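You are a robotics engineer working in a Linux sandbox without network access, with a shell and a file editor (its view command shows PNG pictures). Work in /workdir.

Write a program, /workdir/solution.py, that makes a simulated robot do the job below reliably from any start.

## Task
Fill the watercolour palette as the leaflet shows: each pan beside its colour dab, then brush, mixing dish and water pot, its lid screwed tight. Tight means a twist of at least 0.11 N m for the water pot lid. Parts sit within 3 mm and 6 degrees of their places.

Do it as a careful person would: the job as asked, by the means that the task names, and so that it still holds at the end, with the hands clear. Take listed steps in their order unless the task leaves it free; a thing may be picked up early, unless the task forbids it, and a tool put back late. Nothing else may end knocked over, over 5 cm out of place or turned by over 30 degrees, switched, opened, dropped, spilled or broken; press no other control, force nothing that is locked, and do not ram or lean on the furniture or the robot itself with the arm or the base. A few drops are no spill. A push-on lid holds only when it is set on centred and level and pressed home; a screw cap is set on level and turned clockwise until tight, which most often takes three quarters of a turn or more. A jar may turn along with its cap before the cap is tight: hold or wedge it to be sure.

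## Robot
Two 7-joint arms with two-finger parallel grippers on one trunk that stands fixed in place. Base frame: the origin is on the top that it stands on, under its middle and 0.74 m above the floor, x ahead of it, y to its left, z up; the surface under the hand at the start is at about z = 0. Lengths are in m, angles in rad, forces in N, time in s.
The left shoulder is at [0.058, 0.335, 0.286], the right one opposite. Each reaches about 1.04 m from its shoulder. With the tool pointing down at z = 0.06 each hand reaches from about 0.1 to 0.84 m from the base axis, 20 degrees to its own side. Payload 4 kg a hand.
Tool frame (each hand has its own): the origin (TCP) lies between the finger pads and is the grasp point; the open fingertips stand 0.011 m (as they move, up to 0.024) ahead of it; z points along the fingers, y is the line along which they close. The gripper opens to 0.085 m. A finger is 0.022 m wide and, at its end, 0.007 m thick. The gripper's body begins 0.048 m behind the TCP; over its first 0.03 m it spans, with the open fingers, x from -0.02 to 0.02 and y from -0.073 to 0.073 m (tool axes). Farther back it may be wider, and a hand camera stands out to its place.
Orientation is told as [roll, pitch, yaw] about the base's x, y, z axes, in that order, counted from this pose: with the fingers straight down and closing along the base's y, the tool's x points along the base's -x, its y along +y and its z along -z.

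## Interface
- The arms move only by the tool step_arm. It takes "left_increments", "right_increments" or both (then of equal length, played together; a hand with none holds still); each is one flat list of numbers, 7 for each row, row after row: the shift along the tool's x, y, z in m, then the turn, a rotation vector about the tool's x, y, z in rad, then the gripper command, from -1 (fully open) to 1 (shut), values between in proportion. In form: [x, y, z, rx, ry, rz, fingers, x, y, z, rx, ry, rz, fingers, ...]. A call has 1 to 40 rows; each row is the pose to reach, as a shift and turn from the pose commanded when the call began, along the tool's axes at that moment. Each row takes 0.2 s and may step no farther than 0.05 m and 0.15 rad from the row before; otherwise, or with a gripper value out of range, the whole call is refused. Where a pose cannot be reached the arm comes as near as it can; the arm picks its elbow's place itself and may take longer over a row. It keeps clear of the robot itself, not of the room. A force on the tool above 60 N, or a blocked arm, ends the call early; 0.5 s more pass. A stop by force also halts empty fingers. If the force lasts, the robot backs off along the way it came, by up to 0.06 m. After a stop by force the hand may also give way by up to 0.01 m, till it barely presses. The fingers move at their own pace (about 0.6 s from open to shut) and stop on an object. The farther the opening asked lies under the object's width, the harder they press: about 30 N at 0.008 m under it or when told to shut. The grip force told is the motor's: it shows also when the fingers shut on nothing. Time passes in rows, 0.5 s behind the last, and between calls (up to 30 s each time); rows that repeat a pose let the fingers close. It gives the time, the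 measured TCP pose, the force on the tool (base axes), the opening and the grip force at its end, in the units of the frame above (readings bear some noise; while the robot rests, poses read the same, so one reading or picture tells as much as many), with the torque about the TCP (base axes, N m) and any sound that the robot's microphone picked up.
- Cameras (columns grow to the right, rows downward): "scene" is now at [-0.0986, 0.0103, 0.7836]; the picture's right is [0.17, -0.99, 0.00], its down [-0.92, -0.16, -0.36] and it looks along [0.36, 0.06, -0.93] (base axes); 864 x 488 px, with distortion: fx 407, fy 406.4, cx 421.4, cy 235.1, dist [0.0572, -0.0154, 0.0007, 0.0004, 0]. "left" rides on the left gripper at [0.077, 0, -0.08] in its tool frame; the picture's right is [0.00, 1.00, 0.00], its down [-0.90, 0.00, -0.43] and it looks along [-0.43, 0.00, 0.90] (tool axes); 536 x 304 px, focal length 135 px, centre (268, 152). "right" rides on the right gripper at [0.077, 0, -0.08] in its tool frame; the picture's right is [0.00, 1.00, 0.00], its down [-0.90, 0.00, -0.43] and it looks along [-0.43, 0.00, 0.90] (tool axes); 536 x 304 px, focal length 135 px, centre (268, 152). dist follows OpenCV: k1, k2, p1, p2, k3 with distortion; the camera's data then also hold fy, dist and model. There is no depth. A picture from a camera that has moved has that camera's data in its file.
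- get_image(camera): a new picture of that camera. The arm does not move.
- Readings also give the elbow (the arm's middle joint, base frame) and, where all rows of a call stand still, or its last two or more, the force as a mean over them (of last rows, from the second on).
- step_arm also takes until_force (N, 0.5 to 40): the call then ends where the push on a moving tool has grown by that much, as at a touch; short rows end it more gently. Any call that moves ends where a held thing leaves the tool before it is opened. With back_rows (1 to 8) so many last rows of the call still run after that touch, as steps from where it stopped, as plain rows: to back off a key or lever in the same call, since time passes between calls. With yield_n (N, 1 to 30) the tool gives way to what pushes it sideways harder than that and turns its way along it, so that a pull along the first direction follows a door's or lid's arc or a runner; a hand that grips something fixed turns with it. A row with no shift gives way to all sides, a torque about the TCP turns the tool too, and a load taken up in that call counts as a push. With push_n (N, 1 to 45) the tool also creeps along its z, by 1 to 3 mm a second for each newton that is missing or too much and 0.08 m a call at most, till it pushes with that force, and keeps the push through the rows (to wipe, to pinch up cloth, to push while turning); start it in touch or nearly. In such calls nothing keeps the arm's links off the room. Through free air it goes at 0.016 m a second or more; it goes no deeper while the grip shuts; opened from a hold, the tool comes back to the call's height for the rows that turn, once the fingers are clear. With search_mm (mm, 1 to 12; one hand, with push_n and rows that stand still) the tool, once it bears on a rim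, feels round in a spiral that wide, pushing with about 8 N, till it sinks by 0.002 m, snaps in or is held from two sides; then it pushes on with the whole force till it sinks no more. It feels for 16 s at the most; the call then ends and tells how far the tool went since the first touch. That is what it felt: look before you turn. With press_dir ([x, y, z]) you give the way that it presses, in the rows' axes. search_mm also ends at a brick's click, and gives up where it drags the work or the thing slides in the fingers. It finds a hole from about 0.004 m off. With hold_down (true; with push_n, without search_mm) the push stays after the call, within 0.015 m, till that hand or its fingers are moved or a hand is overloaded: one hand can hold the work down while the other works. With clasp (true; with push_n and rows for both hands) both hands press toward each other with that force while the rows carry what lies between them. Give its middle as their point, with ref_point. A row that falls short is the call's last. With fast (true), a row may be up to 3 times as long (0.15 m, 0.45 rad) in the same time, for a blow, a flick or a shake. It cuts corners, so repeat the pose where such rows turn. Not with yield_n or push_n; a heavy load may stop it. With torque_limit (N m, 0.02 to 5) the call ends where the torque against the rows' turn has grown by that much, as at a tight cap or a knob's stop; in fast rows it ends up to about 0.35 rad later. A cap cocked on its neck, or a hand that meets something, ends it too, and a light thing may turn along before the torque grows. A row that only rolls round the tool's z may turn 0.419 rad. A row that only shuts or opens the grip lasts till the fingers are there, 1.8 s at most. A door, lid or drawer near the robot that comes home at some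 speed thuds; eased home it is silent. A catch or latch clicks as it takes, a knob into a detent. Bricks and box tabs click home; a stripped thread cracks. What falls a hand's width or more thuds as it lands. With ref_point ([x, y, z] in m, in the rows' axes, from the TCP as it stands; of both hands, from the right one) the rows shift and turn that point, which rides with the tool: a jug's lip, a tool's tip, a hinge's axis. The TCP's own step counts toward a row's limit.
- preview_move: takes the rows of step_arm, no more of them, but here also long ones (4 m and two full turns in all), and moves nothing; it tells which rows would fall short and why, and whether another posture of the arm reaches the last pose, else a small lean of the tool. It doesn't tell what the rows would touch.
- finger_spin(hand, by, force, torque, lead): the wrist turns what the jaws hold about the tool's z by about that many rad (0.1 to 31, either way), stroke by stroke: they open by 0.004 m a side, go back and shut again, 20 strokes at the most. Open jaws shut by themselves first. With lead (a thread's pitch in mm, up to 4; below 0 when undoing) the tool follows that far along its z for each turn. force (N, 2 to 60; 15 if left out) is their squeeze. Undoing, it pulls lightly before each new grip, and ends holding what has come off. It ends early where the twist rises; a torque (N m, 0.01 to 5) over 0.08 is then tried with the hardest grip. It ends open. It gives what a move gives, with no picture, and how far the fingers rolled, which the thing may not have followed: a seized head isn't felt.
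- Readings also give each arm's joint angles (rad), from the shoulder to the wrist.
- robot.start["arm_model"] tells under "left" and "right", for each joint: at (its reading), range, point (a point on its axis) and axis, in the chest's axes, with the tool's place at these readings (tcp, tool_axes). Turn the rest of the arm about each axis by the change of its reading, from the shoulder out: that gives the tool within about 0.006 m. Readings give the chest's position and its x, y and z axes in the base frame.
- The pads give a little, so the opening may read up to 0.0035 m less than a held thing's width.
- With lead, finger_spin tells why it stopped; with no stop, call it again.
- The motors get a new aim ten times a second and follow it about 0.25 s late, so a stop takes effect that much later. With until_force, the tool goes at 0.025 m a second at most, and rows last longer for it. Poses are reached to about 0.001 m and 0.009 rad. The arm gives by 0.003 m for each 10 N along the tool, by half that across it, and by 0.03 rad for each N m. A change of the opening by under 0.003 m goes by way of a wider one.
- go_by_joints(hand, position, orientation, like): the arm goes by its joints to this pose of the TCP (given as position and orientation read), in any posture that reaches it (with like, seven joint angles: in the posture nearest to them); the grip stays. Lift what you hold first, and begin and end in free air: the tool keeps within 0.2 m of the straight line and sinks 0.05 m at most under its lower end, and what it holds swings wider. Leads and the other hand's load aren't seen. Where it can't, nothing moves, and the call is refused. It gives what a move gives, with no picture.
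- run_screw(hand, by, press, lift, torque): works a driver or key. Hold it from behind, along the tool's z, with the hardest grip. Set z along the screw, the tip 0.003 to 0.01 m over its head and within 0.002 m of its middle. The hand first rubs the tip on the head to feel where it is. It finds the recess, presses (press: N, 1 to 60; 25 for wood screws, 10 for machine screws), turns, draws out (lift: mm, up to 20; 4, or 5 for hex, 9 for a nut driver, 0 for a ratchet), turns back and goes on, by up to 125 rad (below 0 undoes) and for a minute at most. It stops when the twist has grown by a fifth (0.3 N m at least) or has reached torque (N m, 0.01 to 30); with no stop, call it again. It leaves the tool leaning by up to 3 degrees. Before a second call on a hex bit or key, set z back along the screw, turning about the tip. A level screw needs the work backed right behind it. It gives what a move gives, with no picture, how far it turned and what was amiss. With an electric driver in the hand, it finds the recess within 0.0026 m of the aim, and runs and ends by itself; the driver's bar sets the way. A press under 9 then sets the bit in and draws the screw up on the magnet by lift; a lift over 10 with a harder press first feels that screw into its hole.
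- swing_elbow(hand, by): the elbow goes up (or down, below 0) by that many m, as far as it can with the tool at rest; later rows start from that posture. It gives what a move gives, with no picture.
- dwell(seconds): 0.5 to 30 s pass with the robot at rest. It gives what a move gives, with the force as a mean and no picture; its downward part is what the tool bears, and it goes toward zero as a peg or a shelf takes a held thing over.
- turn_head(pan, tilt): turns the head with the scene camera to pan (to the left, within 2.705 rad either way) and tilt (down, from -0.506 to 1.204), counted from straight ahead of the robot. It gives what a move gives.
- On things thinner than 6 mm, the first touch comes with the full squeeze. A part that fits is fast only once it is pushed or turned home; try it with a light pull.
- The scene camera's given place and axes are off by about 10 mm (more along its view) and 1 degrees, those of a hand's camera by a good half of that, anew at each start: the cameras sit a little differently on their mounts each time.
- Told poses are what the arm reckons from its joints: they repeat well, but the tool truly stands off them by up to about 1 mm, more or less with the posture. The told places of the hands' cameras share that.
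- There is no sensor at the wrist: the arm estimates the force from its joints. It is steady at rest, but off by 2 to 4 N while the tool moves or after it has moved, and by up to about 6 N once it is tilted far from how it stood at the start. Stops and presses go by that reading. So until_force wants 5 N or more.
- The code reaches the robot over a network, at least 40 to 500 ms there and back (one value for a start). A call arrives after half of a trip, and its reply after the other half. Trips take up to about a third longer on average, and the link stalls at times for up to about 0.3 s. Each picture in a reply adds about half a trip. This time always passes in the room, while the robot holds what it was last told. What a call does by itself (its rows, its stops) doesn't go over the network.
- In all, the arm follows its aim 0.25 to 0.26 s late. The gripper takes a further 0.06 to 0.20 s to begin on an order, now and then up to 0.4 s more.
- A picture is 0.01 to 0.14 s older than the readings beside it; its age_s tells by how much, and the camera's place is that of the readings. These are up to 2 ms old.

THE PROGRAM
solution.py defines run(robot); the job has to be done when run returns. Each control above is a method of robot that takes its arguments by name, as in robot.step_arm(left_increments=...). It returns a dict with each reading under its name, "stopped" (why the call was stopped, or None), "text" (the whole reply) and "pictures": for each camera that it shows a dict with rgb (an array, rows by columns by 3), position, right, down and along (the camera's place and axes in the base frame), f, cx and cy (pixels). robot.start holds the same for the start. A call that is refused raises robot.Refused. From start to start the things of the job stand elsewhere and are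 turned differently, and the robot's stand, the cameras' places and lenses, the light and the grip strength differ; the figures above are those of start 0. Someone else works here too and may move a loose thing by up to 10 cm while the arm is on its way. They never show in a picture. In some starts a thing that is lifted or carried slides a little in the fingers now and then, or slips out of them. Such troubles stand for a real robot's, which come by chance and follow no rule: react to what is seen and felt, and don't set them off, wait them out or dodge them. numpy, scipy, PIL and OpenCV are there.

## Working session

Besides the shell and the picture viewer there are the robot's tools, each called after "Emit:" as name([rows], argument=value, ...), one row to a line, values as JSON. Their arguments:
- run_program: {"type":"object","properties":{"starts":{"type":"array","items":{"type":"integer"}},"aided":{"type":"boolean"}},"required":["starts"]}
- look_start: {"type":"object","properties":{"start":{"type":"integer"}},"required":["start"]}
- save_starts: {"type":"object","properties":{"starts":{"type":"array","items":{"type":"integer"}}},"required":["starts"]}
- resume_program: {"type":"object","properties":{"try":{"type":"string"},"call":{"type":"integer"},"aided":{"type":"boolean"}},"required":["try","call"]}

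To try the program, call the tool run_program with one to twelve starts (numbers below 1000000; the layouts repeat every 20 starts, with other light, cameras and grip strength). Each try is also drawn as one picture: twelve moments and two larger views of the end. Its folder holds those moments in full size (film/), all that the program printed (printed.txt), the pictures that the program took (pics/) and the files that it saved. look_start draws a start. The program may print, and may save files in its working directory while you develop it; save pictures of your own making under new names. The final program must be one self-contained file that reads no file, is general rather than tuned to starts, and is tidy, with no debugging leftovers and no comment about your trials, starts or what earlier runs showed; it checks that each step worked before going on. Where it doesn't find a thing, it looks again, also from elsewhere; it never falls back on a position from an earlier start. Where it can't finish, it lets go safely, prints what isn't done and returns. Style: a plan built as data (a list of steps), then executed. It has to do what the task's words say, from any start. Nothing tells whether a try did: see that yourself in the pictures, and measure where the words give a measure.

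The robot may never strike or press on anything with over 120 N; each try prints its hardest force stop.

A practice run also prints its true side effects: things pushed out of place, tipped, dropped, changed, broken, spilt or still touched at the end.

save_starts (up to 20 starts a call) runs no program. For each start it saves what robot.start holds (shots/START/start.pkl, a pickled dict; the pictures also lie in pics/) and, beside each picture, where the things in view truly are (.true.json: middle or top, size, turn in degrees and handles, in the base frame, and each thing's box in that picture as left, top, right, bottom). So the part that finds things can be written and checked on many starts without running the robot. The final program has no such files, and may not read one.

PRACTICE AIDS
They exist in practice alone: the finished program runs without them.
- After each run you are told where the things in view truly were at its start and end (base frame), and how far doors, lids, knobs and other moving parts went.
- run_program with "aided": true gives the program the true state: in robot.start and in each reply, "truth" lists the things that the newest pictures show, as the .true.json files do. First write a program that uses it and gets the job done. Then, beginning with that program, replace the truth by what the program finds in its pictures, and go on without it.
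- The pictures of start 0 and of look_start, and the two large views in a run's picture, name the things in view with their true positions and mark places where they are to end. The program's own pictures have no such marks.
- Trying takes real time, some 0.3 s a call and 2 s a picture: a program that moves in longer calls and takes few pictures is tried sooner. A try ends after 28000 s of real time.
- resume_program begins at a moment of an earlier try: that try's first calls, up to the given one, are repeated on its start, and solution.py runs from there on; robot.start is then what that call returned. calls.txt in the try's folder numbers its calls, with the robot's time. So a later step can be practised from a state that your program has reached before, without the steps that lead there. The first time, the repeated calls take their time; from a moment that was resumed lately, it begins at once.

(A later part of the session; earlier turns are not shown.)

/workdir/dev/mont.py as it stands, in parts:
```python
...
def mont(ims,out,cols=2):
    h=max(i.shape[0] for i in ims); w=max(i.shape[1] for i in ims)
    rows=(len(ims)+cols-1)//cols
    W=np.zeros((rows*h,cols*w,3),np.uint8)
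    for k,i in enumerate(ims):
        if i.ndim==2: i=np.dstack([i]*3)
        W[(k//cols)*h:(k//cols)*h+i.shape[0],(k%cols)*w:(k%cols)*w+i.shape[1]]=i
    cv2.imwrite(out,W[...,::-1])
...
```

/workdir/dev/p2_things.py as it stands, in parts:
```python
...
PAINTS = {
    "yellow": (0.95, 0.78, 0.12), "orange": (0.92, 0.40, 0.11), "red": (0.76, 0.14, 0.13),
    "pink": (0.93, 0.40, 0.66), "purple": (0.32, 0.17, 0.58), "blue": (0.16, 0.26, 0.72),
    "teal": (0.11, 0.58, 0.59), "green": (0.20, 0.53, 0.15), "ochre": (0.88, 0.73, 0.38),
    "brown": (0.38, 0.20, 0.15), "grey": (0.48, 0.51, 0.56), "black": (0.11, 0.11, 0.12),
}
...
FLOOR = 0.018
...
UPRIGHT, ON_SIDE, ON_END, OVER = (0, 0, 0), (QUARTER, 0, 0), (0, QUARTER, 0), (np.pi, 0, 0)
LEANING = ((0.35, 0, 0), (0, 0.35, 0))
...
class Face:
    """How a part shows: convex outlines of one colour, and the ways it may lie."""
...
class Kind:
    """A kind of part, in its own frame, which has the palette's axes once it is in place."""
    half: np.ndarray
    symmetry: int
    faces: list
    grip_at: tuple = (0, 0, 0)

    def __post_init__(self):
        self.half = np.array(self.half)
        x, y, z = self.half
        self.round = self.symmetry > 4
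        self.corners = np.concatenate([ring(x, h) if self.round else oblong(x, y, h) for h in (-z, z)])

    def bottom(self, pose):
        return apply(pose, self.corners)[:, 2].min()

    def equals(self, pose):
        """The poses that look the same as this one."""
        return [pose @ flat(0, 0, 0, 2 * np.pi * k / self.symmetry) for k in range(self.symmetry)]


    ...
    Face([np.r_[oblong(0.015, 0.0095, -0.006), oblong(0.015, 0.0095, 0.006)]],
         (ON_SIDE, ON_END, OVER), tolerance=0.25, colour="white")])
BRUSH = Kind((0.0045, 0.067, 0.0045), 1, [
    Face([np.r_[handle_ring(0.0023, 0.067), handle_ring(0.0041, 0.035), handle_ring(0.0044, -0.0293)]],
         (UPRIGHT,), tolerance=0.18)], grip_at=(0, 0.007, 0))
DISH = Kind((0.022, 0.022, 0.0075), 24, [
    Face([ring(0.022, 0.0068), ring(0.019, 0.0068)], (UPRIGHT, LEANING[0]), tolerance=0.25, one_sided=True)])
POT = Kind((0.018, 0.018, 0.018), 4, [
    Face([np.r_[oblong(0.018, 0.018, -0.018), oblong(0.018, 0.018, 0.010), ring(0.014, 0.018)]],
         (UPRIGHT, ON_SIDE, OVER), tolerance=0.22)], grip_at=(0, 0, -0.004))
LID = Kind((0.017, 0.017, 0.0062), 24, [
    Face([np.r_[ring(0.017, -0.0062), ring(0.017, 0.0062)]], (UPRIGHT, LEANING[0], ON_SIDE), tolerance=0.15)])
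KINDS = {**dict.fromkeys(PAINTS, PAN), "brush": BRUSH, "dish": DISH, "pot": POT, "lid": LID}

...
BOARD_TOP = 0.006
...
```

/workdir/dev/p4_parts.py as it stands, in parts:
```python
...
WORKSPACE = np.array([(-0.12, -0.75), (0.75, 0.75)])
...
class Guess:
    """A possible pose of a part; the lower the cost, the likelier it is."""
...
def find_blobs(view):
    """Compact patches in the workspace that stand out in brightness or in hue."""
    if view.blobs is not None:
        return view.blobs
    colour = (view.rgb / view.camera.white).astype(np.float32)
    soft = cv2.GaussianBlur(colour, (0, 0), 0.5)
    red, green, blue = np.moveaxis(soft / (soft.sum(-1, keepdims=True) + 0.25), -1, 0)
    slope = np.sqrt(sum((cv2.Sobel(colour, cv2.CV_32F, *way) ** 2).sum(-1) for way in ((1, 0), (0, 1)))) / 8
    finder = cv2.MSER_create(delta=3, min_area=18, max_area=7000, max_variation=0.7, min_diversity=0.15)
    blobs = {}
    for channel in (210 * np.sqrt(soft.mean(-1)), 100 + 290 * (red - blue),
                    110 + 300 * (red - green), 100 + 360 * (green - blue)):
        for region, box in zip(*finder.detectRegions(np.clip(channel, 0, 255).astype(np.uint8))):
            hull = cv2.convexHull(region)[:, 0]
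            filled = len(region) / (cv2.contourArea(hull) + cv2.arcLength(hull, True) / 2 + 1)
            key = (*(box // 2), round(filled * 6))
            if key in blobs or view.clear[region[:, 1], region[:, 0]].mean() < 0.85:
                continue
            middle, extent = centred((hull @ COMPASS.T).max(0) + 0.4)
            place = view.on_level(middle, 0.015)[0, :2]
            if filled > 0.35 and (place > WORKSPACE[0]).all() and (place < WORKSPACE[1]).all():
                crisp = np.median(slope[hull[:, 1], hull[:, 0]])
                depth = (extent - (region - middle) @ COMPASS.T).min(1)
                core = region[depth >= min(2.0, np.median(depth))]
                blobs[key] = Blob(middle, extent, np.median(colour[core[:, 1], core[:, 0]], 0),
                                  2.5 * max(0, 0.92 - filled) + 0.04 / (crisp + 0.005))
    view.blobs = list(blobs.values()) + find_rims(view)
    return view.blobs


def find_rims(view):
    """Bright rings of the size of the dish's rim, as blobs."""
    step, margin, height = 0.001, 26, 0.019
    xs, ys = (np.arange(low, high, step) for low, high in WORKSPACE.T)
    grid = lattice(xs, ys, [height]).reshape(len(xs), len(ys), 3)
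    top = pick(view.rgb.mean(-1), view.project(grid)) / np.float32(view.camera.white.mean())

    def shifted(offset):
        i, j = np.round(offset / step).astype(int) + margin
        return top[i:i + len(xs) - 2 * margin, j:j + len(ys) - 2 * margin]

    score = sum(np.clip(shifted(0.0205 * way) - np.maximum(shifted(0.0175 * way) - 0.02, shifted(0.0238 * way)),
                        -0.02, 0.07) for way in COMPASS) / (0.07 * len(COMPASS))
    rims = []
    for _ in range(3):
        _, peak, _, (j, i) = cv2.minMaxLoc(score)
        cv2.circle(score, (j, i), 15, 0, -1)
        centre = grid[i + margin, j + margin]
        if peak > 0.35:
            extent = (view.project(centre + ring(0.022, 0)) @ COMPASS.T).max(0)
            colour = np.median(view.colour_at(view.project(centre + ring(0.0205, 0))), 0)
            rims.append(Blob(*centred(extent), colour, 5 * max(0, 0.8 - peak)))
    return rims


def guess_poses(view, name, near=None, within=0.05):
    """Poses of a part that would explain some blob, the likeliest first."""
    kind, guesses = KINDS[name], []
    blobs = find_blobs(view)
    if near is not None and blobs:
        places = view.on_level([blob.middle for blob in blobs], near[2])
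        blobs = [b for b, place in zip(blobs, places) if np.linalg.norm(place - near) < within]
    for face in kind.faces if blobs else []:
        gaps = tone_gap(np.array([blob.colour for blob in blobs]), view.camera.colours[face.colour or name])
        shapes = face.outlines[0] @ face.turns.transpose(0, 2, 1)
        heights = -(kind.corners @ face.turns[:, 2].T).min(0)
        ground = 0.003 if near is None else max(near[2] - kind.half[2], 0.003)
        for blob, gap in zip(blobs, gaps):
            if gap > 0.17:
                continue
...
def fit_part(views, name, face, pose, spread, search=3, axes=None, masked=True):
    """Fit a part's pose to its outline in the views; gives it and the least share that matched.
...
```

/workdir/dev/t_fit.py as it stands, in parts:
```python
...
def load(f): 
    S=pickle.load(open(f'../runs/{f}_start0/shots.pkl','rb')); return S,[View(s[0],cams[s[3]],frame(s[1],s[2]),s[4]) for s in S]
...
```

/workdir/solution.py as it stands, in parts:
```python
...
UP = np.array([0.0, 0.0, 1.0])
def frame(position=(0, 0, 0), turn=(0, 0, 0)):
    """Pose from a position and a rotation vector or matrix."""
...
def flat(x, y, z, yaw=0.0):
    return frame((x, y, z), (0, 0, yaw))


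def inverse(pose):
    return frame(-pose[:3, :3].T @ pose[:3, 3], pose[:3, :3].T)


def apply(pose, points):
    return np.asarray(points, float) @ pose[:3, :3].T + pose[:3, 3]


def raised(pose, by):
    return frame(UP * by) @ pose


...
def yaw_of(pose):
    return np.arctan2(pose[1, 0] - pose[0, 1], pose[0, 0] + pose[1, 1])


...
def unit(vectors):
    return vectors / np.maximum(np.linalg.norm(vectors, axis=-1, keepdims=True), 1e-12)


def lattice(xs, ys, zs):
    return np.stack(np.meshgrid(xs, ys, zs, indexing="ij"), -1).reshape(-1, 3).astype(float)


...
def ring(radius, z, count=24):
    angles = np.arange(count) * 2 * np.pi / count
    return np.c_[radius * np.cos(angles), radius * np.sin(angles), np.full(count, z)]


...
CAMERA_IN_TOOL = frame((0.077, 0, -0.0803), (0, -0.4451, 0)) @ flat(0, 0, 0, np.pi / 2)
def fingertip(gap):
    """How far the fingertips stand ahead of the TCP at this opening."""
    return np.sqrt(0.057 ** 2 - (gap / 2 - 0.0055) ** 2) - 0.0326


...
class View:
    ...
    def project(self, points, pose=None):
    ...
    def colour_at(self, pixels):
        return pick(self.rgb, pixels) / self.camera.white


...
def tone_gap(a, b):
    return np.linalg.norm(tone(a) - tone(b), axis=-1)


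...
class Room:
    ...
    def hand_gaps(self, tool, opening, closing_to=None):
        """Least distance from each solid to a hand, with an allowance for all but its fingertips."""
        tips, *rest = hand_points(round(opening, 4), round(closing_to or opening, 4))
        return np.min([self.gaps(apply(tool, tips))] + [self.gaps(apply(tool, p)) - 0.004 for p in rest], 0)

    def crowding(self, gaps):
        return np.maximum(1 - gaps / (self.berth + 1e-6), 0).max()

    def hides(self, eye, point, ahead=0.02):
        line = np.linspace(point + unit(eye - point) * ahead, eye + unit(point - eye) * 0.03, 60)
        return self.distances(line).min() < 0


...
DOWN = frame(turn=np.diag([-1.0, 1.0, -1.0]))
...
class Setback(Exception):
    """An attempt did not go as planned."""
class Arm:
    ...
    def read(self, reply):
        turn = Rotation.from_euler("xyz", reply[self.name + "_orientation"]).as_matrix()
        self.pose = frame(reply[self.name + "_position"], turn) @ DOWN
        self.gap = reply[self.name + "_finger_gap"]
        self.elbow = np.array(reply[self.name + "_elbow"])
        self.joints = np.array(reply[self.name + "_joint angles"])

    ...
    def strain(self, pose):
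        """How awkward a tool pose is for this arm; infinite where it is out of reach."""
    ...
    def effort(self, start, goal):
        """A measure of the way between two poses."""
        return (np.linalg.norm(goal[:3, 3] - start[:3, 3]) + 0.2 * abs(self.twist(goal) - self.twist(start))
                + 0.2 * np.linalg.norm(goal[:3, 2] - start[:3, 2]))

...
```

```bash
cd /workdir && cat dev/p6_arm.py dev/build.sh dev/base.py dev/viz.py dev/mont.py dev/t_col.py dev/t_fit.py dev/t_room.py; nproc; free -g
```

```text
# ---------------------------------------------------------------- the arms

DOWN = frame(turn=np.diag([-1.0, 1.0, -1.0]))
UPPER_ARM, FOREARM, HAND = 0.4208, 0.3143, 0.3095
FULL_OPENING = 0.085
TOUCH = 6.5
TRAVEL_HEIGHT = 0.08


class Setback(Exception):
    """An attempt did not go as planned."""


class Arm:
    def __init__(self, robot, name, side):
        self.robot, self.name, self.side = robot, name, side
        self.shoulder = np.array([0.06, 0.33 * side, 0.286])
        self.home = flat(0.22, 0.62 * side, 0.27, np.radians(150) * side) @ DOWN
        self.camera = Camera()
        self.opening = FULL_OPENING
        self.read(robot.start)
        self.aim = self.pose

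    def read(self, reply):
        turn = Rotation.from_euler("xyz", reply[self.name + "_orientation"]).as_matrix()
        self.pose = frame(reply[self.name + "_position"], turn) @ DOWN
        self.gap = reply[self.name + "_finger_gap"]
        self.elbow = np.array(reply[self.name + "_elbow"])
        self.joints = np.array(reply[self.name + "_joint angles"])

    def solids(self, whole):
        """The arm's column, and if asked its moving links too."""
        chain = [self.shoulder * (1, 1, 0), self.shoulder]
        if whole:
            chain += [self.elbow, *apply(self.pose, [(0, 0, -HAND), (0.02, 0, -0.01)])]
        return [rod(a, b, radius) for a, b, radius in zip(chain, chain[1:], (0.05, 0.065, 0.06, 0.08))]

    def to_wrist(self, pose):
        return pose[:3, 3] - HAND * pose[:3, 2] - self.shoulder

    def bearing(self, pose):
        x, y, _ = self.to_wrist(pose)
        return np.arctan2(y, x)

    def twist(self, pose):
        """The hand's turn from the middle of the last joint's range."""
        return wrap(yaw_of(pose @ DOWN) - self.bearing(pose) - np.pi)

    def present_twist(self):
        by_joint = -self.side * self.joints[6]
        return by_joint + wrap(self.twist(self.aim) - by_joint)

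    def strain(self, pose):
        """How awkward a tool pose is for this arm; infinite where it is out of reach."""
        wrist = self.to_wrist(pose)
        reach, twist = np.linalg.norm(wrist), abs(self.twist(pose))
        if not (0.256 < np.hypot(*wrist[:2]) and reach < 0.715 and twist < 2.45 and abs(self.bearing(pose)) < 2.3):
            return np.inf
        slope = np.arcsin(wrist[2] / reach) - np.arccos(
            (reach ** 2 + FOREARM ** 2 - UPPER_ARM ** 2) / (2 * reach * FOREARM))
        forearm = np.r_[unit(wrist[:2]) * np.cos(slope), np.sin(slope)]
        if forearm @ pose[:3, 2] < np.cos(1.9):
            return np.inf
        return 10 * max(0, 0.3 - reach, reach - 0.62) + 0.6 * max(0, twist - 1.6)

    def effort(self, start, goal):
        """A measure of the way between two poses."""
        return (np.linalg.norm(goal[:3, 3] - start[:3, 3]) + 0.2 * abs(self.twist(goal) - self.twist(start))
                + 0.2 * np.linalg.norm(goal[:3, 2] - start[:3, 2]))

    def swing(self, start, goal, stride):
        """Poses from start to goal that keep the wrist off the shoulder and off its stop."""
        ends = []
        for pose, twist in ((start, self.present_twist()), (goal, self.twist(goal))):
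            lean = turn_of(pose @ DOWN @ flat(0, 0, 0, -yaw_of(pose @ DOWN)))
            ends.append(np.r_[pose[:3, 3], lean, twist])
        least = min(0.29, *(np.hypot(*self.to_wrist(pose)[:2]) for pose in (start, goal)))
        poses = []
        for state in np.linspace(*ends, 160)[1:]:
            pose = frame(state[:3], state[3:6])
            out = self.to_wrist(pose @ DOWN)[:2]
            pose[:2, 3] += unit(out) * max(0, least - np.hypot(*out))
            poses.append(pose @ flat(0, 0, 0, state[6] + np.pi + self.bearing(pose @ DOWN)) @ DOWN)
        lengths = np.cumsum([steps_between(a, b, stride) for a, b in zip([start] + poses, poses)])
        marks = np.linspace(0, lengths[-1], int(lengths[-1] * 1.15) + 2)[1:-1]
        return [poses[i] for i in np.searchsorted(lengths, marks)] + [goal]

    def rows(self, poses, stride):
        rows, last = [], self.aim
        for pose in poses:
            count = max(1, int(np.ceil(steps_between(last, pose, stride))))
            for share in np.arange(1, count + 1) / count:
                step = inverse(self.aim) @ blend(last, pose, share)
                rows.append([*step[:3, 3], *turn_of(step), 1 - 2 * self.opening / FULL_OPENING])
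            last = pose
        return rows

    def follow(self, poses, stride=0.045, **options):
        """Move through the poses; gives why the move was stopped, or None."""
        poses = list(poses)
        while poses:
            count = min(len(poses), 18)
            while count > 1 and len(self.rows(poses[:count], stride)) > 20:
                count -= 1
            batch, poses = poses[:count], poses[count:]
            numbers = [float(x) for row in self.rows(batch, stride) for x in row]
            reply = self.robot.step_arm(**{self.name + "_increments": numbers}, **options)
            self.read(reply)
            if reply["stopped"] or steps_between(self.pose, batch[-1], 0.008) > 0.5:
                self.aim = self.pose
                return reply["stopped"] or "the hand fell short"
            self.aim = blend(batch[-1], self.pose, 0.3)
        return None

    def move(self, *poses, stride=0.045):
        stopped = self.follow(poses, stride)
        if stopped:
            raise Setback(stopped)

    def feel(self, pose):
        """Move gently to a pose or to the first touch; tells whether something was touched."""
        return bool(self.follow([pose], until_force=TOUCH))

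    def set_opening(self, opening):
        self.opening = float(np.clip(opening, 0, FULL_OPENING))
        self.follow([self.aim] * 3)

    def travel(self, goal, room, opening=None, load=None):
        """Go up, across and down to a pose, as low as is clear; load: points of a held part."""
        stride = 0.04 if load is None else 0.03
        for height in TRAVEL_HEIGHT + np.array([0, 0.012, 0.025, 0.04, 0.07, 0.1, 0.15, 0.2, 0.26]):
            start, end = (raised(pose, max(0, height - pose[2, 3])) for pose in (self.aim, goal))
            across = self.swing(start, end, stride)
            gaps = [min(room.hand_gaps(pose, max(self.gap, opening or 0)).min(),
                        1 if load is None else room.gaps(apply(pose, load)).min()) for pose in [start] + across]
            if min(gaps) >= 0.012 or (min(gaps) >= 0.7 * min(gaps[0], gaps[-1]) > 0.002 and height > 0.11):
                break
        if start[2, 3] > self.aim[2, 3] + 0.015 and opening is not None:
            self.move(start, stride=stride)
        if opening is not None:
            self.opening = opening
        self.move(start, *across, end, goal, goal)

    def look(self):
        picture = self.robot.get_image(camera=self.name)["pictures"][self.name]
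        return View(picture, self.camera, self.pose, self.gap)

    def spin(self, by, **options):
        """Turn what lies between the fingers; gives how far they rolled and why they stopped."""
        reply = self.robot.finger_spin(hand=self.name, by=by, **options)
        self.read(reply)
        self.aim, self.opening = self.pose, min(self.gap, FULL_OPENING)
        return abs(reply["fingers rolled"]), reply["stopped"] or ""


def steps_between(a, b, stride):
    """How many rows it takes from one pose to another."""
    turn = np.arccos(np.clip((np.sum(a[:3, :3] * b[:3, :3]) - 1) / 2, -1, 1))
    return max(np.linalg.norm(b[:3, 3] - a[:3, 3]) / stride, turn / 0.135)


#!/bin/sh
cd /workdir/dev; cat p[0-9]*.py > sol.py; cp sol.py ../solution.py
[ "$1" = dbg ] && cat dbg.py >> ../solution.py
python3 -m py_compile ../solution.py; wc -l ../solution.py
import numpy as np, cv2, pickle, os, time
from scipy.spatial.transform import Rotation as Rot
R0=np.diag([-1.,1,-1])
def ori(roll=0,pitch=0,yaw=0): return Rot.from_euler('xyz',[roll,pitch,yaw]).as_matrix()@R0
class Arm:
    def __init__(s,robot,name):
        s.r=robot; s.n=name; s.read(robot.start); s.cp=s.p.copy(); s.cR=s.R.copy(); s.g=-1
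    def read(s,d):
        s.d=d; s.p=np.array(d[s.n+'_position']); s.R=ori(*d[s.n+'_orientation']); s.F=np.array(d[s.n+'_force']); s.gap=d[s.n+'_finger_gap']
    def move(s,p=None,R=None,g=None,step=0.04,hold=0,**kw):
        p=s.cp if p is None else np.array(p,float); R=s.cR if R is None else R
        if g is not None: s.g=g
        d=s.cR.T@(p-s.cp); rv=Rot.from_matrix(s.cR.T@R).as_rotvec()
        n=int(max(1,np.ceil(np.linalg.norm(d)/step),np.ceil(np.linalg.norm(rv)/0.14)))
        rows=[]
        for i in list(range(1,n+1))+[n]*hold: rows+=list(d*i/n)+list(rv*i/n)+[s.g]
        out=s.r.step_arm(**{s.n+'_increments':[float(x) for x in rows]},**kw)
        s.read(out)
        if out['stopped']: s.cp=s.p.copy(); s.cR=s.R.copy(); print('STOP',out['stopped'])
        else: s.cp=p; s.cR=R
        print(s.n,'t',out['t'],'p',s.p,'err',np.round((s.p-p)*1000,1),'rot',np.round(Rot.from_matrix(s.R@R.T).as_rotvec(),3),'F',s.F,'gap',s.gap,out[s.n+'_grip_force'],'q',out[s.n+'_joint angles'],list(out.get('pictures',{})))
        return out
CAM=np.array([0.077,0,-0.08])
def view_pose(pt,yaw,pitch,dist,ang=0.15):
    R=ori(0,pitch,yaw); ray=R@np.array([-np.sin(ang),0,np.cos(ang)])
    return np.array(pt)-ray*dist-R@CAM,R
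from sol import *; from mont import *
def overlay(v,n,face,p,size=260):
    c=v.project(apply(p,face.outlines[0])); m=np.round((c.max(0)+c.min(0))/2); r=int(np.ptp(c,axis=0).max()/2+8); sc=size/(2*r+1)
    im=cv2.resize(cv2.getRectSubPix(v.rgb.astype(np.uint8),(2*r+1,2*r+1),tuple(m)),(size,size),interpolation=cv2.INTER_CUBIC)
    f=lambda x:np.round(((x-m+r+.5)*sc-.5)*16).astype(np.int32)
    pts,nr,found,w=find_edges(v,n,face,p,0)[:4]
    for a in v.project(apply(p,pts)): cv2.circle(im,tuple(map(int,f(a))),12,(0,255,255),-1,cv2.LINE_AA,4)
    for a,k in zip(found,w*v.shows(found)): cv2.circle(im,tuple(map(int,f(a))),20,(0,255,0) if k>.5 else (255,0,255),-1,cv2.LINE_AA,4)
    return im
import sys,cv2,numpy as np
def mont(ims,out,cols=2):
    h=max(i.shape[0] for i in ims); w=max(i.shape[1] for i in ims)
    rows=(len(ims)+cols-1)//cols
    W=np.zeros((rows*h,cols*w,3),np.uint8)
    for k,i in enumerate(ims):
        if i.ndim==2: i=np.dstack([i]*3)
        W[(k//cols)*h:(k//cols)*h+i.shape[0],(k%cols)*w:(k%cols)*w+i.shape[1]]=i
    cv2.imwrite(out,W[...,::-1])
def up(im,s): return cv2.resize(np.ascontiguousarray(im),None,fx=s,fy=s,interpolation=cv2.INTER_CUBIC)
from sol import *; import pickle,time,json
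from mont import *
np.set_printoptions(precision=2,suppress=True,linewidth=170)
def truth(s):
    L=json.load(open(f'../shots/{s}/pics/000_scene.true.json'))['things']; pans=[t for t in L if t['name']=='paint pan']
    names=list(PAINTS)
    for m in {0:['purple'],5:['purple'],6:['purple','ochre'],9:['purple'],17:['blue']}.get(s,[]): names.remove(m)
    assert len(names)==len(pans),(s,len(pans))
    T=dict(zip(names,pans))
    for t in L:
        for k,n in (('brush','pocket brush'),('pot','square water pot'),('dish','mixing dish'),('lid','water pot lid')):
            if t['name']==n: T[k]=t
    return T
def scene(s):
    d=pickle.load(open(f'../shots/{s}/start.pkl','rb')); c=Camera(); v=View(d['pictures']['scene'],c)
    P=spot_palette(v); db=trace_dabs(v,P); fit_camera(c,[(v,db)],P,True); c.colours=Camera().colours
    return d,v,P
if __name__=='__main__':
    C={}; tiles=[]; SC={}
    for s in range(20):
        SC[s]=scene(s); d,v,P=SC[s]
        try: T=truth(s)
        except AssertionError as e: print(e); continue
        row=[]
        for n in list(COLOURS)[:16]:
            if n not in T or 'box' not in T[n]: row.append(np.zeros((64,64,3),np.uint8)); continue
            b=T[n]['box']; px=np.array([[(b[0]+b[2])/2-.5,(b[1]+b[3])/2-1.5]]); C.setdefault(n,[]).append(v.colour_at(px)[0])
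            row.append(up(cv2.getRectSubPix(v.rgb.astype(np.uint8),(32,32),tuple(px[0])),2))
        if s in (1,4,7,9,11,12,14,15,16,19): tiles+=row
    pickle.dump(SC,open('scenes.pkl','wb'))
    for n,c in C.items(): print(n,np.median(c,0),np.sort(tone_gap(np.array(c),np.median(c,0)))[[len(c)//2,-2,-1]])
    mont(tiles,'../pics/a.png',16)
from t_col import *
np.set_printoptions(precision=1,suppress=True,linewidth=170)
cams={'left':Camera(),'right':Camera()}
def load(f): 
    S=pickle.load(open(f'../runs/{f}_start0/shots.pkl','rb')); return S,[View(s[0],cams[s[3]],frame(s[1],s[2]),s[4]) for s in S]
S4,V4=load('004'); S5,V5=load('005')
P=flat(.31,.087,0)
for n,ids in (('left',(13,3,5,7,10)),('right',(25,20,21,22,23))):
    sg=[(V4[i],trace_dabs(V4[i],spot_palette(V4[i],P[:2,3],0.04))) for i in ids]
    P,e=fit_camera(cams[n],[s for s in sg if s[1]],P); sg=[(V4[i],trace_dabs(V4[i],P)) for i in ids]; P,e=fit_camera(cams[n],sg,P)
    if __name__=='__main__': print([len(s[1]) for s in sg],P[:3,3]*1000,yaw_of(P),e,cams[n].mount[:3,3]*1000,turn_of(cams[n].mount)*1000)
T=truth(0)
SP=np.array([.005]*3+[.2]*3)
if __name__=='__main__':
  for n,vs in [('yellow',(V5[4],V5[0])),('pink',(V5[4],V5[8])),('grey',(V5[8],V5[12])),('black',(V5[12],V4[18])),('ochre',(V4[18],V5[8])),('red',(V4[27],V4[29])),('brown',(V4[29],V4[30])),('pot',(V4[27],V4[28])),('lid',(V4[27],V4[29],V4[30])),('dish',(V4[29],V4[31])),('dish',(V5[20],V4[27])),('brush',(V4[30],V4[31])),('brush',(V5[16],V4[29]))]:
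    t=time.time(); G=guess_poses(vs[0],n,np.array(T[n]['centre']),0.05); t1=time.time()
    for g in G[:2]:
        p,q=fit_part(vs,n,g.face,g.pose,SP,5)
        print(n,round(g.cost,1),round(np.degrees(tilt_of(g.pose))),'->',(p[:3,3]-T[n]['centre'])*1000,round(p[2,3]*1000,1),'yaw',round((np.degrees(yaw_of(p))-T[n]['yaw']+45)%90-45,1),'tilt',round(np.degrees(tilt_of(p)),1),'q',round(q,2),'t %.1f %.2f'%(t1-t,time.time()-t1))
from t_col import *
ims=[]
for s in (0,1,4,6,7,9,12,15,16):
    d,v,P=scene(s); t=time.time(); L=find_leaflet(v,P); t1=time.time(); B=find_boards(v); C=find_clutter(v); im=v.rgb.astype(np.uint8).copy()
    print(s,None if L is None else (L[:2,3],np.degrees(yaw_of(L)).round()),[(b[:2,3],np.degrees(yaw_of(b)).round()) for b in B],len(C),round(t1-t,1),round(time.time()-t1,1))
    for q in ([] if L is None else [apply(L@LEAFLET_LEAN,LEAFLET)])+[apply(b,BOARD) for b in B]: cv2.polylines(im,[v.project(q).round().astype(np.int32)],True,(255,0,0))
    for c in C: cv2.circle(im,tuple(map(int,v.project(c))),2,(0,0,255),-1)
    ims.append(im[:300,220:760])
mont(ims,'../pics/a.png',3)
2
               total        used        free      shared  buff/cache   available
Mem:               3           0           3           0           0           3
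Swap:              0           0           0
```

View /workdir/start0/pics/000_scene.png

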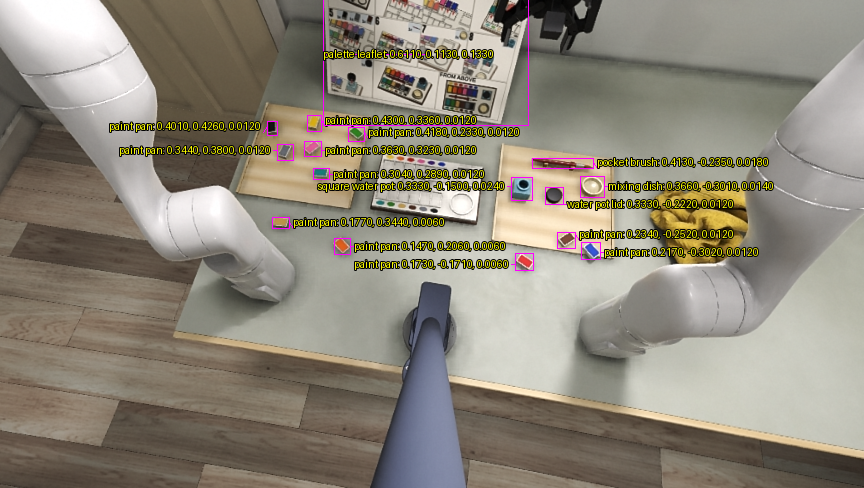

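```bash
cd /workdir && ls runs/005_start0 runs/005_start0/pics | head -70; head -c 2500 runs/005_start0/printed.txt; echo; head -20 runs/005_start0/calls.txt; python3 -c "
import json; print(json.dumps(json.load(open('shots/14/pics/000_scene.true.json')))[:3500])"
```

```text
runs/005_start0:
calls.txt
film
film.png
pics
printed.txt
shots.pkl
solution.py

runs/005_start0/pics:
000_left.json
000_left.png
000_right.json
000_right.png
000_scene.json
000_scene.png
015_left.json
015_left.png
020_left.json
020_left.png
026_left.json
026_left.png
032_left.json
032_left.png
036_left.json
036_left.png
041_left.json
041_left.png
046_left.json
046_left.png
052_left.json
052_left.png
056_left.json
056_left.png
061_left.json
061_left.png
066_left.json
066_left.png
072_left.json
072_left.png
076_left.json
076_left.png
081_left.json
081_left.png
086_left.json
086_left.png
092_left.json
092_left.png
097_right.json
097_right.png
102_right.json
102_right.png
107_right.json
107_right.png
112_right.json
112_right.png
116_right.json
116_right.png
121_right.json
121_right.png
125_right.json
125_right.png
131_right.json
131_right.png
134_right.json
134_right.png
139_right.json
139_right.png
144_right.json
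144_right.png
r 4.4 [ 0.35   -0.3509  0.2   ] err [ 0.  -0.9  0. ] F [1.3 1.2 0. ] gap 0.0853 0.0 []
l 7.7 [0.3797 0.1002 0.1998] err [-0.3  0.2 -0.2] F [-2.2  1.3  0.4] gap 0.0853 0.2 []
l 9.5 [0.4398 0.0994 0.0396] err [-0.2 -0.6 -0.4] F [-0.6  0.2  1.1] gap 0.0 24.5 []
STOP stopped in row 1 (left hand): the force on the tool changed by as much as was asked; the commanded pose now lies on the row's line, as far along as the tool got
l 11.4 [0.4396 0.0993 0.0239] err [-0.4 -0.7  8.9] F [-1.4  1.8  1.4] gap 0.0 24.4 []
l 12.8 [0.4398 0.0993 0.0239] err [0.2 0.  0. ] F [-1.1  1.2  1.1] gap 0.0 24.0 []
l 14.4 [0.4401 0.1006 0.0401] err [0.1 0.6 0.1] F [-0.5  0.1  2.6] gap 0.0443 0.0 []
STOP stopped in row 1 (left hand): the force on the tool changed by as much as was asked; the commanded pose now lies on the row's line, as far along as the tool got
l 16.4 [0.4404 0.1009 0.0218] err [0.4 0.9 6.8] F [-1.7  0.1  2.6] gap 0.0446 0.0 []
l 17.8 [0.4405 0.1009 0.0219] err [0.1 0.  0.1] F [-1.5 -0.1  2.1] gap 0.0443 0.1 []
l 19.0 [0.4398 0.1    0.1004] err [-0.2  0.   0.4] F [-0.4 -1.3  0.3] gap 0.0443 0.1 []
l 20.8 [0.4174 0.2332 0.1003] err [-0.6  0.2  0.3] F [-1.5  0.4  0.1] gap 0.0853 0.0 []
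l 22.0 [0.4171 0.2323 0.0658] err [-0.9 -0.7 -0.2] F [-1.1  0.6  1.3] gap 0.0853 0.1 []
   0 pre paint pan [0.418, 0.233, 0.012] -33.0 0
l 24.3 [0.4172 0.2324 0.066 ] err [-0.8 -0.6  0. ] F [-1.2  1.8  1.6] gap 0.0335 0.0 []
l 26.4 [0.4174 0.2328 0.0352] err [-0.6 -0.2 -0.3] F [ 0.7 -0.3  0.7] gap 0.0335 0.1 []
l 28.4 [0.4176 0.2329 0.0352] err [-0.4 -0.1 -0.3] F [0.3 0.6 1. ] gap 0.0191 17.5 []
   1 grip paint pan [0.418, 0.234, 0.013] -33.0 0
l 30.1 [0.4177 0.2329 0.086 ] err [-0.3 -0.1  0.5] F [-0.7 -0.4  1.1] gap 0.0187 17.2 []
l 34.1 [0.2777 0.1213 0.0853] err [-0.6 -0.3 -0.2] F [-0.8 -0.9  1.7] gap 0.0187 18.0 []
l 35.3 [0.2778 0.1212 0.0657] err [-0.5 -0.4  0.2] F [-1.3 -1.   1.2] gap 0.0187 17.0 []
   2 over paint pan [0.277, 0.121, 0.043] 90.0 0
STOP stopped in row 1 (left hand): the force on the tool changed by as much as was asked; the commanded pose now lies on the row's line, as far along as the tool got
l 37.6 [0.2794 0.1212 0.0481] err [ 1.1 -0.4  3.6] F [ 2.6  1.4 -0.9] gap 0.0187 17.0 []
    expected 0.0475
l 39.3 [0.278  0.1213 0.0487] err [-1.4  0.1  0.6] F [-0.5 -0.5  0.6] gap 0.0274 0.0 []
l 40.3 [0.2773 0.1217 0.0837] err [-1.   0.1  1.2] F [-1.1 -1.6  0.3] gap 0.0274 0.0 []
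l 42.3 [0.277  0.1222 0.0829] err [-1.3  0.6  0.4] F [-0.2 -0.4 -1.1] gap 0.085 0.0 []
   3 a
1 4.4 s step_arm
2 7.7 s step_arm
3 9.5 s step_arm
4 11.4 s step_arm
5 12.8 s step_arm
6 14.4 s step_arm
7 16.4 s step_arm
8 17.8 s step_arm
9 19.0 s step_arm
10 20.8 s step_arm
11 22.0 s step_arm
12 22.3 s get_image
13 24.3 s step_arm
14 26.4 s step_arm
15 28.4 s step_arm
16 28.7 s get_image
17 30.1 s step_arm
18 34.1 s step_arm
19 35.3 s step_arm
20 35.6 s get_image
{"time_s": 0.0, "things": [{"name": "paint pan", "centre": [0.507, 0.322, 0.006], "size": [0.019, 0.03, 0.013], "yaw": -105.0, "tilt": 0, "foot_top_z": [0.0, 0.013], "box": [323, 192, 334, 204]}, {"name": "paint pan", "centre": [0.245, 0.238, 0.012], "size": [0.019, 0.03, 0.013], "yaw": -167.0, "tilt": 0, "foot_top_z": [0.006, 0.019], "box": [331, 280, 345, 291]}, {"name": "paint pan", "centre": [0.196, -0.123, 0.006], "size": [0.019, 0.03, 0.013], "yaw": -3.0, "tilt": 0, "foot_top_z": [0.0, 0.013], "box": [484, 314, 498, 325]}, {"name": "paint pan", "centre": [0.356, 0.328, 0.012], "size": [0.019, 0.03, 0.013], "yaw": -167.0, "tilt": 0, "foot_top_z": [0.006, 0.019], "box": [306, 238, 320, 247]}, {"name": "paint pan", "centre": [0.268, 0.43, 0.012], "size": [0.019, 0.03, 0.013], "yaw": 108.0, "tilt": 0, "foot_top_z": [0.006, 0.019], "box": [257, 264, 267, 278]}, {"name": "paint pan", "centre": [0.349, -0.406, 0.006], "size": [0.019, 0.03, 0.013], "yaw": 156.0, "tilt": 0, "foot_top_z": [0.0, 0.013], "box": [600, 262, 616, 276]}, {"name": "paint pan", "centre": [0.356, 0.255, 0.012], "size": [0.019, 0.03, 0.013], "yaw": 64.0, "tilt": 0, "foot_top_z": [0.006, 0.019], "box": [334, 238, 348, 252]}, {"name": "paint pan", "centre": [0.433, 0.222, 0.012], "size": [0.019, 0.03, 0.013], "yaw": -119.0, "tilt": 0, "foot_top_z":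 [0.006, 0.019], "box": [353, 215, 366, 228]}, {"name": "paint pan", "centre": [0.195, 0.287, 0.01], "size": [0.019, 0.03, 0.013], "yaw": 170.0, "tilt": 90, "foot_top_z": [0.0, 0.019], "box": [305, 299, 321, 310]}, {"name": "paint pan", "centre": [0.17, -0.281, 0.006], "size": [0.019, 0.03, 0.013], "yaw": -68.0, "tilt": 0, "foot_top_z": [0.0, 0.013], "box": [555, 329, 572, 346]}, {"name": "paint pan", "centre": [0.345, 0.383, 0.012], "size": [0.019, 0.03, 0.013], "yaw": -1.0, "tilt": 0, "foot_top_z": [0.006, 0.019], "box": [283, 240, 297, 250]}, {"name": "paint pan", "centre": [0.385, 0.386, 0.012], "size": [0.019, 0.03, 0.013], "yaw": -68.0, "tilt": 0, "foot_top_z": [0.006, 0.019], "box": [288, 225, 298, 238]}, {"name": "pocket brush", "centre": [0.462, -0.219, 0.018], "size": [0.134, 0.009, 0.009], "yaw": -86.0, "tilt": 9, "foot_top_z": [0.013, 0.023], "box": [501, 220, 552, 224]}, {"name": "square water pot", "centre": [0.41, -0.118, 0.024], "size": [0.036, 0.036, 0.036], "yaw": -52.0, "tilt": 0, "foot_top_z": [0.006, 0.042], "box": [478, 225, 499, 247]}, {"name": "mixing dish", "centre": [0.387, -0.287, 0.014], "size": [0.044, 0.044, 0.015], "yaw": -86.0, "tilt": 0, "foot_top_z": [0.006, 0.021], "box": [546, 241, 566, 259]}, {"name": "water pot lid", "centre": [0.409, -0.198, 0.012], "size": [0.034, 0.034, 0.012], "yaw": -114.0, "tilt": 0, "foot_top_z": [0.006, 0.019], "box": [512, 233, 527, 247]}]}
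```

```bash
cd /workdir/dev && python3 - <<'EOF'
import re
s=open('p2_things.py').read()
s=s.replace('''    """A kind of part, in its own frame, which has the palette's axes once it is in place."""
    half: np.ndarray
    symmetry: int
    faces: list
    grip_at: tuple = (0, 0, 0)
''','''    """A kind of part, in its own frame, which has the palette's axes once it is in place.

    patch: half the length and height of what the fingers can bear on, round grip_at.
    """
    half: np.ndarray
    symmetry: int
    faces: list
    patch: tuple
    grip_at: tuple = (0, 0, 0)
''')
s=s.replace('''tolerance=0.25, colour="white")])''','''tolerance=0.25, colour="white")], patch=(0.0095, 0.006))''')
s=s.replace('''(UPRIGHT,), tolerance=0.18)], grip_at=(0, 0.007, 0))''','''(UPRIGHT,), tolerance=0.18)], patch=(0.009, 0.002), grip_at=(0, 0.007, -0.002))''')
s=s.replace('''    Face([ring(0.022, 0.0068), ring(0.019, 0.0068)], (UPRIGHT, LEANING[0]), tolerance=0.25, one_sided=True)])''','''    Face([ring(0.022, 0.0068), ring(0.019, 0.0068)],
         (UPRIGHT, LEANING[0]), tolerance=0.25, one_sided=True)], patch=(0.004, 0.007))''')
s=s.replace('''tolerance=0.22)], grip_at=(0, 0, -0.004))''','''tolerance=0.22)], patch=(0.011, 0.009), grip_at=(0, 0, -0.002))''')
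s=s.replace('''    Face([np.r_[ring(0.017, -0.0062), ring(0.017, 0.0062)]], (UPRIGHT, LEANING[0], ON_SIDE), tolerance=0.15)])''','''    Face([np.r_[ring(0.017, -0.0062), ring(0.017, 0.0062)]],
         (UPRIGHT, LEANING[0], ON_SIDE), tolerance=0.15)], patch=(0.004, 0.003))''')
open('p2_things.py','w').write(s)

s=open('p4_parts.py').read()
s=s.replace("view.blobs = list(blobs.values()) + find_rims(view)","view.blobs = list(blobs.values())")
s=s.replace('''def find_rims(view):
    """Bright rings of the size of the dish's rim, as blobs."""''','''def find_rims(view, bounds):
    """Bright rings of the size of the dish's rim, as blobs."""''')
s=s.replace("xs, ys = (np.arange(low, high, step) for low, high in WORKSPACE.T)\n    grid = lattice(xs, ys, [height])","xs, ys = (np.arange(low - 0.03, high + 0.03, step) for low, high in bounds.T)\n    grid = lattice(xs, ys, [height])")
s=s.replace('''    blobs = find_blobs(view)
    if near''','''    blobs = find_blobs(view)
    if kind is DISH:
        blobs = blobs + find_rims(view, WORKSPACE if near is None else near[:2] + [[-within], [within]])
    if near''')
s=s.rstrip()+'''


def spread(level, height, tilt, yaw):
    return np.array([level, level, height, tilt, tilt, yaw]) + 1e-6


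def paint_at(views, pose):
    """The name of the paint in a pan at this pose."""
    points = apply(pose, lattice(np.linspace(-0.01, 0.01, 7), np.linspace(-0.005, 0.005, 4), [0.0064]))
    seen = [(view, np.median(view.colour_at(view.project(points)), 0)) for view in views]
    return min(PAINTS, key=lambda name: sum(tone_gap(colour, v.camera.colours[name]) for v, colour in seen))


def facing(pose, eye):
    return pose[:3, 2] @ unit(eye - pose[:3, 3])


def levelled(pose):
    """The pose turned so that its steepest axis is plumb."""
    steepest = abs(pose[2, :3]).argmax()
    across = np.cross(pose[:3, steepest] * np.sign(pose[2, steepest]), UP)
    turn = frame(turn=unit(across) * np.arcsin(np.linalg.norm(across)))
    return frame(pose[:3, 3], (turn @ pose)[:3, :3])


def measure_part(views, known):
    """A part's pose from close views of where it is thought to be; None if it is not there."""
    name, kind = known.name, KINDS[known.name]
    guesses = [g for view in views for g in guess_poses(view, name, known.pose[:3, 3], 0.04)[:3]]
    best = None
    for guess in [known] + sorted(guesses, key=lambda g: g.cost):
        pose, matched = fit_part(views, name, guess.face, guess.pose, spread(0.005, 0.006, 0.15, 0.2), 5)
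        if matched < 0.85:
            pose, matched = fit_part(views, name, guess.face, pose, spread(0.005, 0.006, 0.2, 0.2), 2)
        cost = 1 - matched + 0.1 * bool(guess.face.colour)
        shown = not guess.face.one_sided or all(facing(pose, view.pose[:3, 3]) > 0.15 for view in views)
        if shown and -0.004 < kind.bottom(pose) < 0.06 and cost < (best.cost - 0.02 if best else 0.5):
            best = Guess(name, guess.face, pose, cost)
            if cost < 0.1:
                break
    return best and settle(views, best)


def settle(views, guess):
    """Lay a measured part level, and on a known surface, as far as the views allow."""
    name, kind = guess.name, KINDS[guess.name]
    if abs(guess.pose[2, :3]).max() < np.cos(0.15):
        return guess
    pose, matched = fit_part(views, name, guess.face, levelled(guess.pose), spread(0.003, 0.003, 0, 0.1), 1)
    if 1 - matched > guess.cost + 0.06:
        return guess
    for surface in (0, BOARD_TOP, FLOOR):
        if abs(kind.bottom(pose) - surface) < 0.0018:
            pose = raised(pose, 0.7 * (surface - kind.bottom(pose)))
            pose, _ = fit_part(views, name, guess.face, pose, spread(0.003, 0, 0, 0.1), 1)
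    return Guess(name, guess.face, pose, guess.cost)


'''
open('p4_parts.py','w').write(s)
EOF
cat > p7_plan.py <<'EOF'
# ---------------------------------------------------------------- choosing grips and views

STEEPEST = np.cos(np.radians(63))
PICK_PLAYS = (0.014, 0.009, 0.005)
RELEASE_PLAYS = (0.006, 0.0035)


@dataclass(eq=False)
class Grip:
    """The tool's pose in a part's frame."""
    tool: np.ndarray
    width: float
    cost: float


@dataclass(eq=False)
class Stance:
    """A tool pose at which a part is taken or left, with the fingers' opening there."""
    tool: np.ndarray
    opening: float
    cost: float


@dataclass(eq=False)
class Transfer:
    arm: Arm
    grip: Grip
    pick: Stance
    place: Stance
    cost: float
    final: bool = False


@functools.lru_cache(None)
def grips_of(kind):
    """All ways to grip a kind of part, the surest first."""
    patch = lattice(np.linspace(-1, 1, 13) * kind.patch[0], [0], np.linspace(-1, 1, 17) * kind.patch[1])
    grips = []
    for yaw in np.radians(range(0, 360 // kind.symmetry, 90)):
        side = flat(*kind.grip_at, yaw)
        width = 2 * abs(side[:3, 1] @ kind.half)
        for pitch, shift, depth in itertools.product(np.radians(range(-165, 181, 15)), np.arange(-3, 4) * 0.003,
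                                                     0.004 - 0.0015 * np.arange(8)):
            tips = frame(turn=(0, pitch, 0)) @ DOWN @ frame((shift, 0, depth))
            x, _, z = apply(inverse(tips), patch).T
            covered = (abs(x) < 0.0111) & (z < 0)
            if width < 0.05 and covered.mean() > 0.2:
                cost = (1.5 * (1 - covered.mean()) + 1.2 * abs(pitch)
                        + 60 * abs(patch[covered, 0].mean()) + 20 * abs(shift))
                grips.append(Grip(side @ tips @ frame((0, 0, -fingertip(width))), width, cost))
    return sorted(grips, key=lambda grip: grip.cost)


def drawn_back(tool, by):
    """The tool moved up between the planes of its fingers."""
    return frame(by * unit(UP - tool[2, 1] * tool[:3, 1])) @ tool


def best_stance(arm, room, tools, width, plays, start, limit=np.inf):
    """The easiest of these tool poses that is clear and costs less than the limit, or None."""
    tools = [tool for tool in tools if -tool[2, 2] > STEEPEST]
    costs = [arm.strain(tool) + 1.5 * (1 + tool[2, 2]) + 0.6 * arm.effort(start, tool) for tool in tools]
    best = None
    for index in np.argsort(costs):
        tool = tools[index]
        for rank, play in enumerate(plays):
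            cost = costs[index] + 0.35 * rank
            if cost >= limit:
                break
            gaps = room.hand_gaps(tool, width + play, width)
            cost += 0.7 * room.crowding(gaps)
            if gaps.min() > 0 and cost < limit and all(
                    room.hand_gaps(drawn_back(tool, by), width + play).min() > 0 for by in (0.015, 0.05)):
                best, limit = Stance(tool, width + play, cost), cost
    return best


def plan_transfer(rooms, grips, poses, goals, limit=np.inf):
    """The best way to take a part from one of its equal poses to one of the goals, or None."""
    best = None
    for grip in grips:
        picks, places = (np.array(some) @ grip.tool for some in (poses, goals))
        if max(picks[:, 2, 2].min(), places[:, 2, 2].min()) > -STEEPEST:
            continue
        for arm, room in rooms.items():
            pick = best_stance(arm, room, picks, grip.width, PICK_PLAYS, arm.aim, limit - grip.cost)
            place = pick and best_stance(arm, room, places, grip.width, RELEASE_PLAYS, pick.tool,
                                         limit - grip.cost - pick.cost)
            if place:
                limit = grip.cost + pick.cost + place.cost
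                best = Transfer(arm, grip, pick, place, limit)
        if grip.cost > limit or (best and grip.cost > best.grip.cost + 1):
            break
    return best


def eye_of(tool):
    return apply(tool, CAMERA_IN_TOOL[:3, 3])


def vantage(arm, room, point, offsets, wish):
    """A tool pose that has the point in sight at one of the offsets; wish(tool, ray) adds to its cost."""
    leans = [(0, 0, 0), *ring(0.35, 0, 4), *ring(0.75, 0, 4)]
    options = []
    for yaw, lean in itertools.product(yaw_of(arm.aim @ DOWN) + np.radians(range(0, 360, 30)), leans):
        turned = flat(*point, yaw) @ frame(turn=lean) @ DOWN
        for offset in offsets:
            tool = frame(apply(turned, np.negative(offset)), turned[:3, :3])
            sight = eye_of(tool) - point
            if 0.6 < unit(sight)[2] < 0.975:
                cost = arm.strain(tool) + 0.3 * np.linalg.norm(lean) + 8 * np.linalg.norm(sight)
                if cost < np.inf:
                    options.append((cost + arm.effort(arm.aim, tool) + wish(tool, unit(sight)), tool))
    for _, tool in sorted(options, key=lambda option: option[0]):
        gaps = room.hand_gaps(tool, LOOK_OPENING)
        if gaps.min() > 0.015 and not room.crowding(gaps) and not room.hides(eye_of(tool), point, 0.03):
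            return tool
    raise Setback("there is no room to look from")


EOF
grep -n "rolled\|finger_spin" -r ../runs/00[56]*/solution.py ../runs/00[56]*/printed.txt | cut -c1-420 | head; df -h /workdir | tail -1
```

```text
../runs/005_start0/solution.py:71:        o=robot.finger_spin(hand='right',by=9,force=15,torque=0.15,lead=3); print([l for l in o['text'].split('\n') if not l.startswith(('left','chest','head'))],o['stopped'],[k for k in o if 'left' not in k and 'right' not in k]); a.read(o); a.cp=a.p.copy(); a.cR=a.R.copy(); snap(a,'spun')
../runs/006_start0/solution.py:29:        o=robot.finger_spin(hand='right',by=3,force=15,torque=tq,lead=2); print(tq,[l for l in o['text'].split('\n') if not l.startswith(('left','chest','head','right_j','right_e','right_f','right_m'))])
../runs/005_start0/printed.txt:151:['t: 238.6', 'right_position: [0.3421, -0.0269, 0.0731]', 'right_orientation: [-0.007, 0.005, 0.428]', 'right_force: [0.7, -0.8, 0.2]', 'right_mean force: [1.2, -0.91, 0.09]', 'right_torque: [0.06, 0.12, 0.05]', 'right_finger_gap: 0.0511', 'right_grip_force: 0.0', 'right_joint angles: [1.386, 0.714, 0.846, 1.953, -0.726, 0.82, -2.845]', 'right_elbow: [0.1189, -0.0568, 0.6009]', 'fin
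../runs/005_start0/printed.txt:153:['t: 261.1', 'right_position: [0.3428, -0.0267, 0.0729]', 'right_orientation: [0.007, 0.003, -3.114]', 'right_force: [0.4, -1.3, 0.0]', 'right_mean force: [0.43, -1.29, -0.17]', 'right_torque: [0.06, 0.0, -0.13]', 'right_finger_gap: 0.0511', 'right_grip_force: 0.0', 'right_joint angles: [0.883, 0.581, 0.087, 1.936, -0.07, 0.63, -0.728]', 'right_elbow: [0.2111, -0.1541, 0.6369]', 'fi
../runs/006_start0/printed.txt:1:0.15 ['t: 273.8', 'right_position: [0.3426, -0.0268, 0.073]', 'right_orientation: [0.006, 0.002, 2.962]', 'right_torque: [-0.14, 0.32, -0.01]', 'right_grip_force: 0.1', 'fingers rolled: 0.035', 'strokes: 2', 'stopped: the twist at the wrist rose to the torque asked for']
../runs/006_start0/printed.txt:3:0.2 ['t: 286.6', 'right_position: [0.3424, -0.0271, 0.0731]', 'right_orientation: [0.004, 0.003, 2.766]', 'right_torque: [-0.26, -0.03, 0.21]', 'right_grip_force: 0.1', 'fingers rolled: 0.035', 'strokes: 2', 'stopped: the twist at the wrist rose to the torque asked for']
../runs/006_start0/printed.txt:5:0.25 ['t: 299.0', 'right_position: [0.3422, -0.0269, 0.0735]', 'right_orientation: [0.002, 0.002, 2.625]', 'right_torque: [-0.06, 0.34, -0.07]', 'right_grip_force: 0.0', 'fingers rolled: 0.035', 'strokes: 2', 'stopped: the twist at the wrist rose to the torque asked for']
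../runs/006_start0/printed.txt:7:0.3 ['t: 311.7', 'right_position: [0.342, -0.0269, 0.0736]', 'right_orientation: [0.002, 0.002, 2.48]', 'right_torque: [0.03, 0.36, -0.11]', 'right_grip_force: 0.1', 'fingers rolled: 0.035', 'strokes: 2', 'stopped: the twist at the wrist rose to the torque asked for']
../runs/006_start0/printed.txt:9:0.4 ['t: 327.3', 'right_position: [0.3421, -0.0272, 0.0735]', 'right_orientation: [0.002, 0.0, 2.754]', 'right_torque: [0.07, 0.02, -0.06]', 'right_grip_force: 0.1', 'fingers rolled: 0.593', 'strokes: 2', 'stopped: the twist at the wrist rose to the torque asked for']
../runs/006_start0/printed.txt:11:0.5 ['t: 340.3', 'right_position: [0.3419, -0.0274, 0.0737]', 'right_orientation: [0.0, 0.0, 2.51]', 'right_torque: [0.02, 0.26, -0.16]', 'right_grip_force: 0.1', 'fingers rolled: 0.14', 'strokes: 2', 'stopped: the twist at the wrist rose to the torque asked for']
/dev/vda        252G  1.7G   80G   3% /
```

```bash
cd /workdir/dev && python3 - <<'EOF'
import cv2
from mont import *
ims=[cv2.resize(cv2.imread(f'../shots/{s}/pics/000_scene.png')[...,::-1],None,fx=.45,fy=.45,interpolation=cv2.INTER_AREA) for s in range(20)]
mont(ims,'../pics/a.png',4)
EOF
```

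```text
(no output)
```

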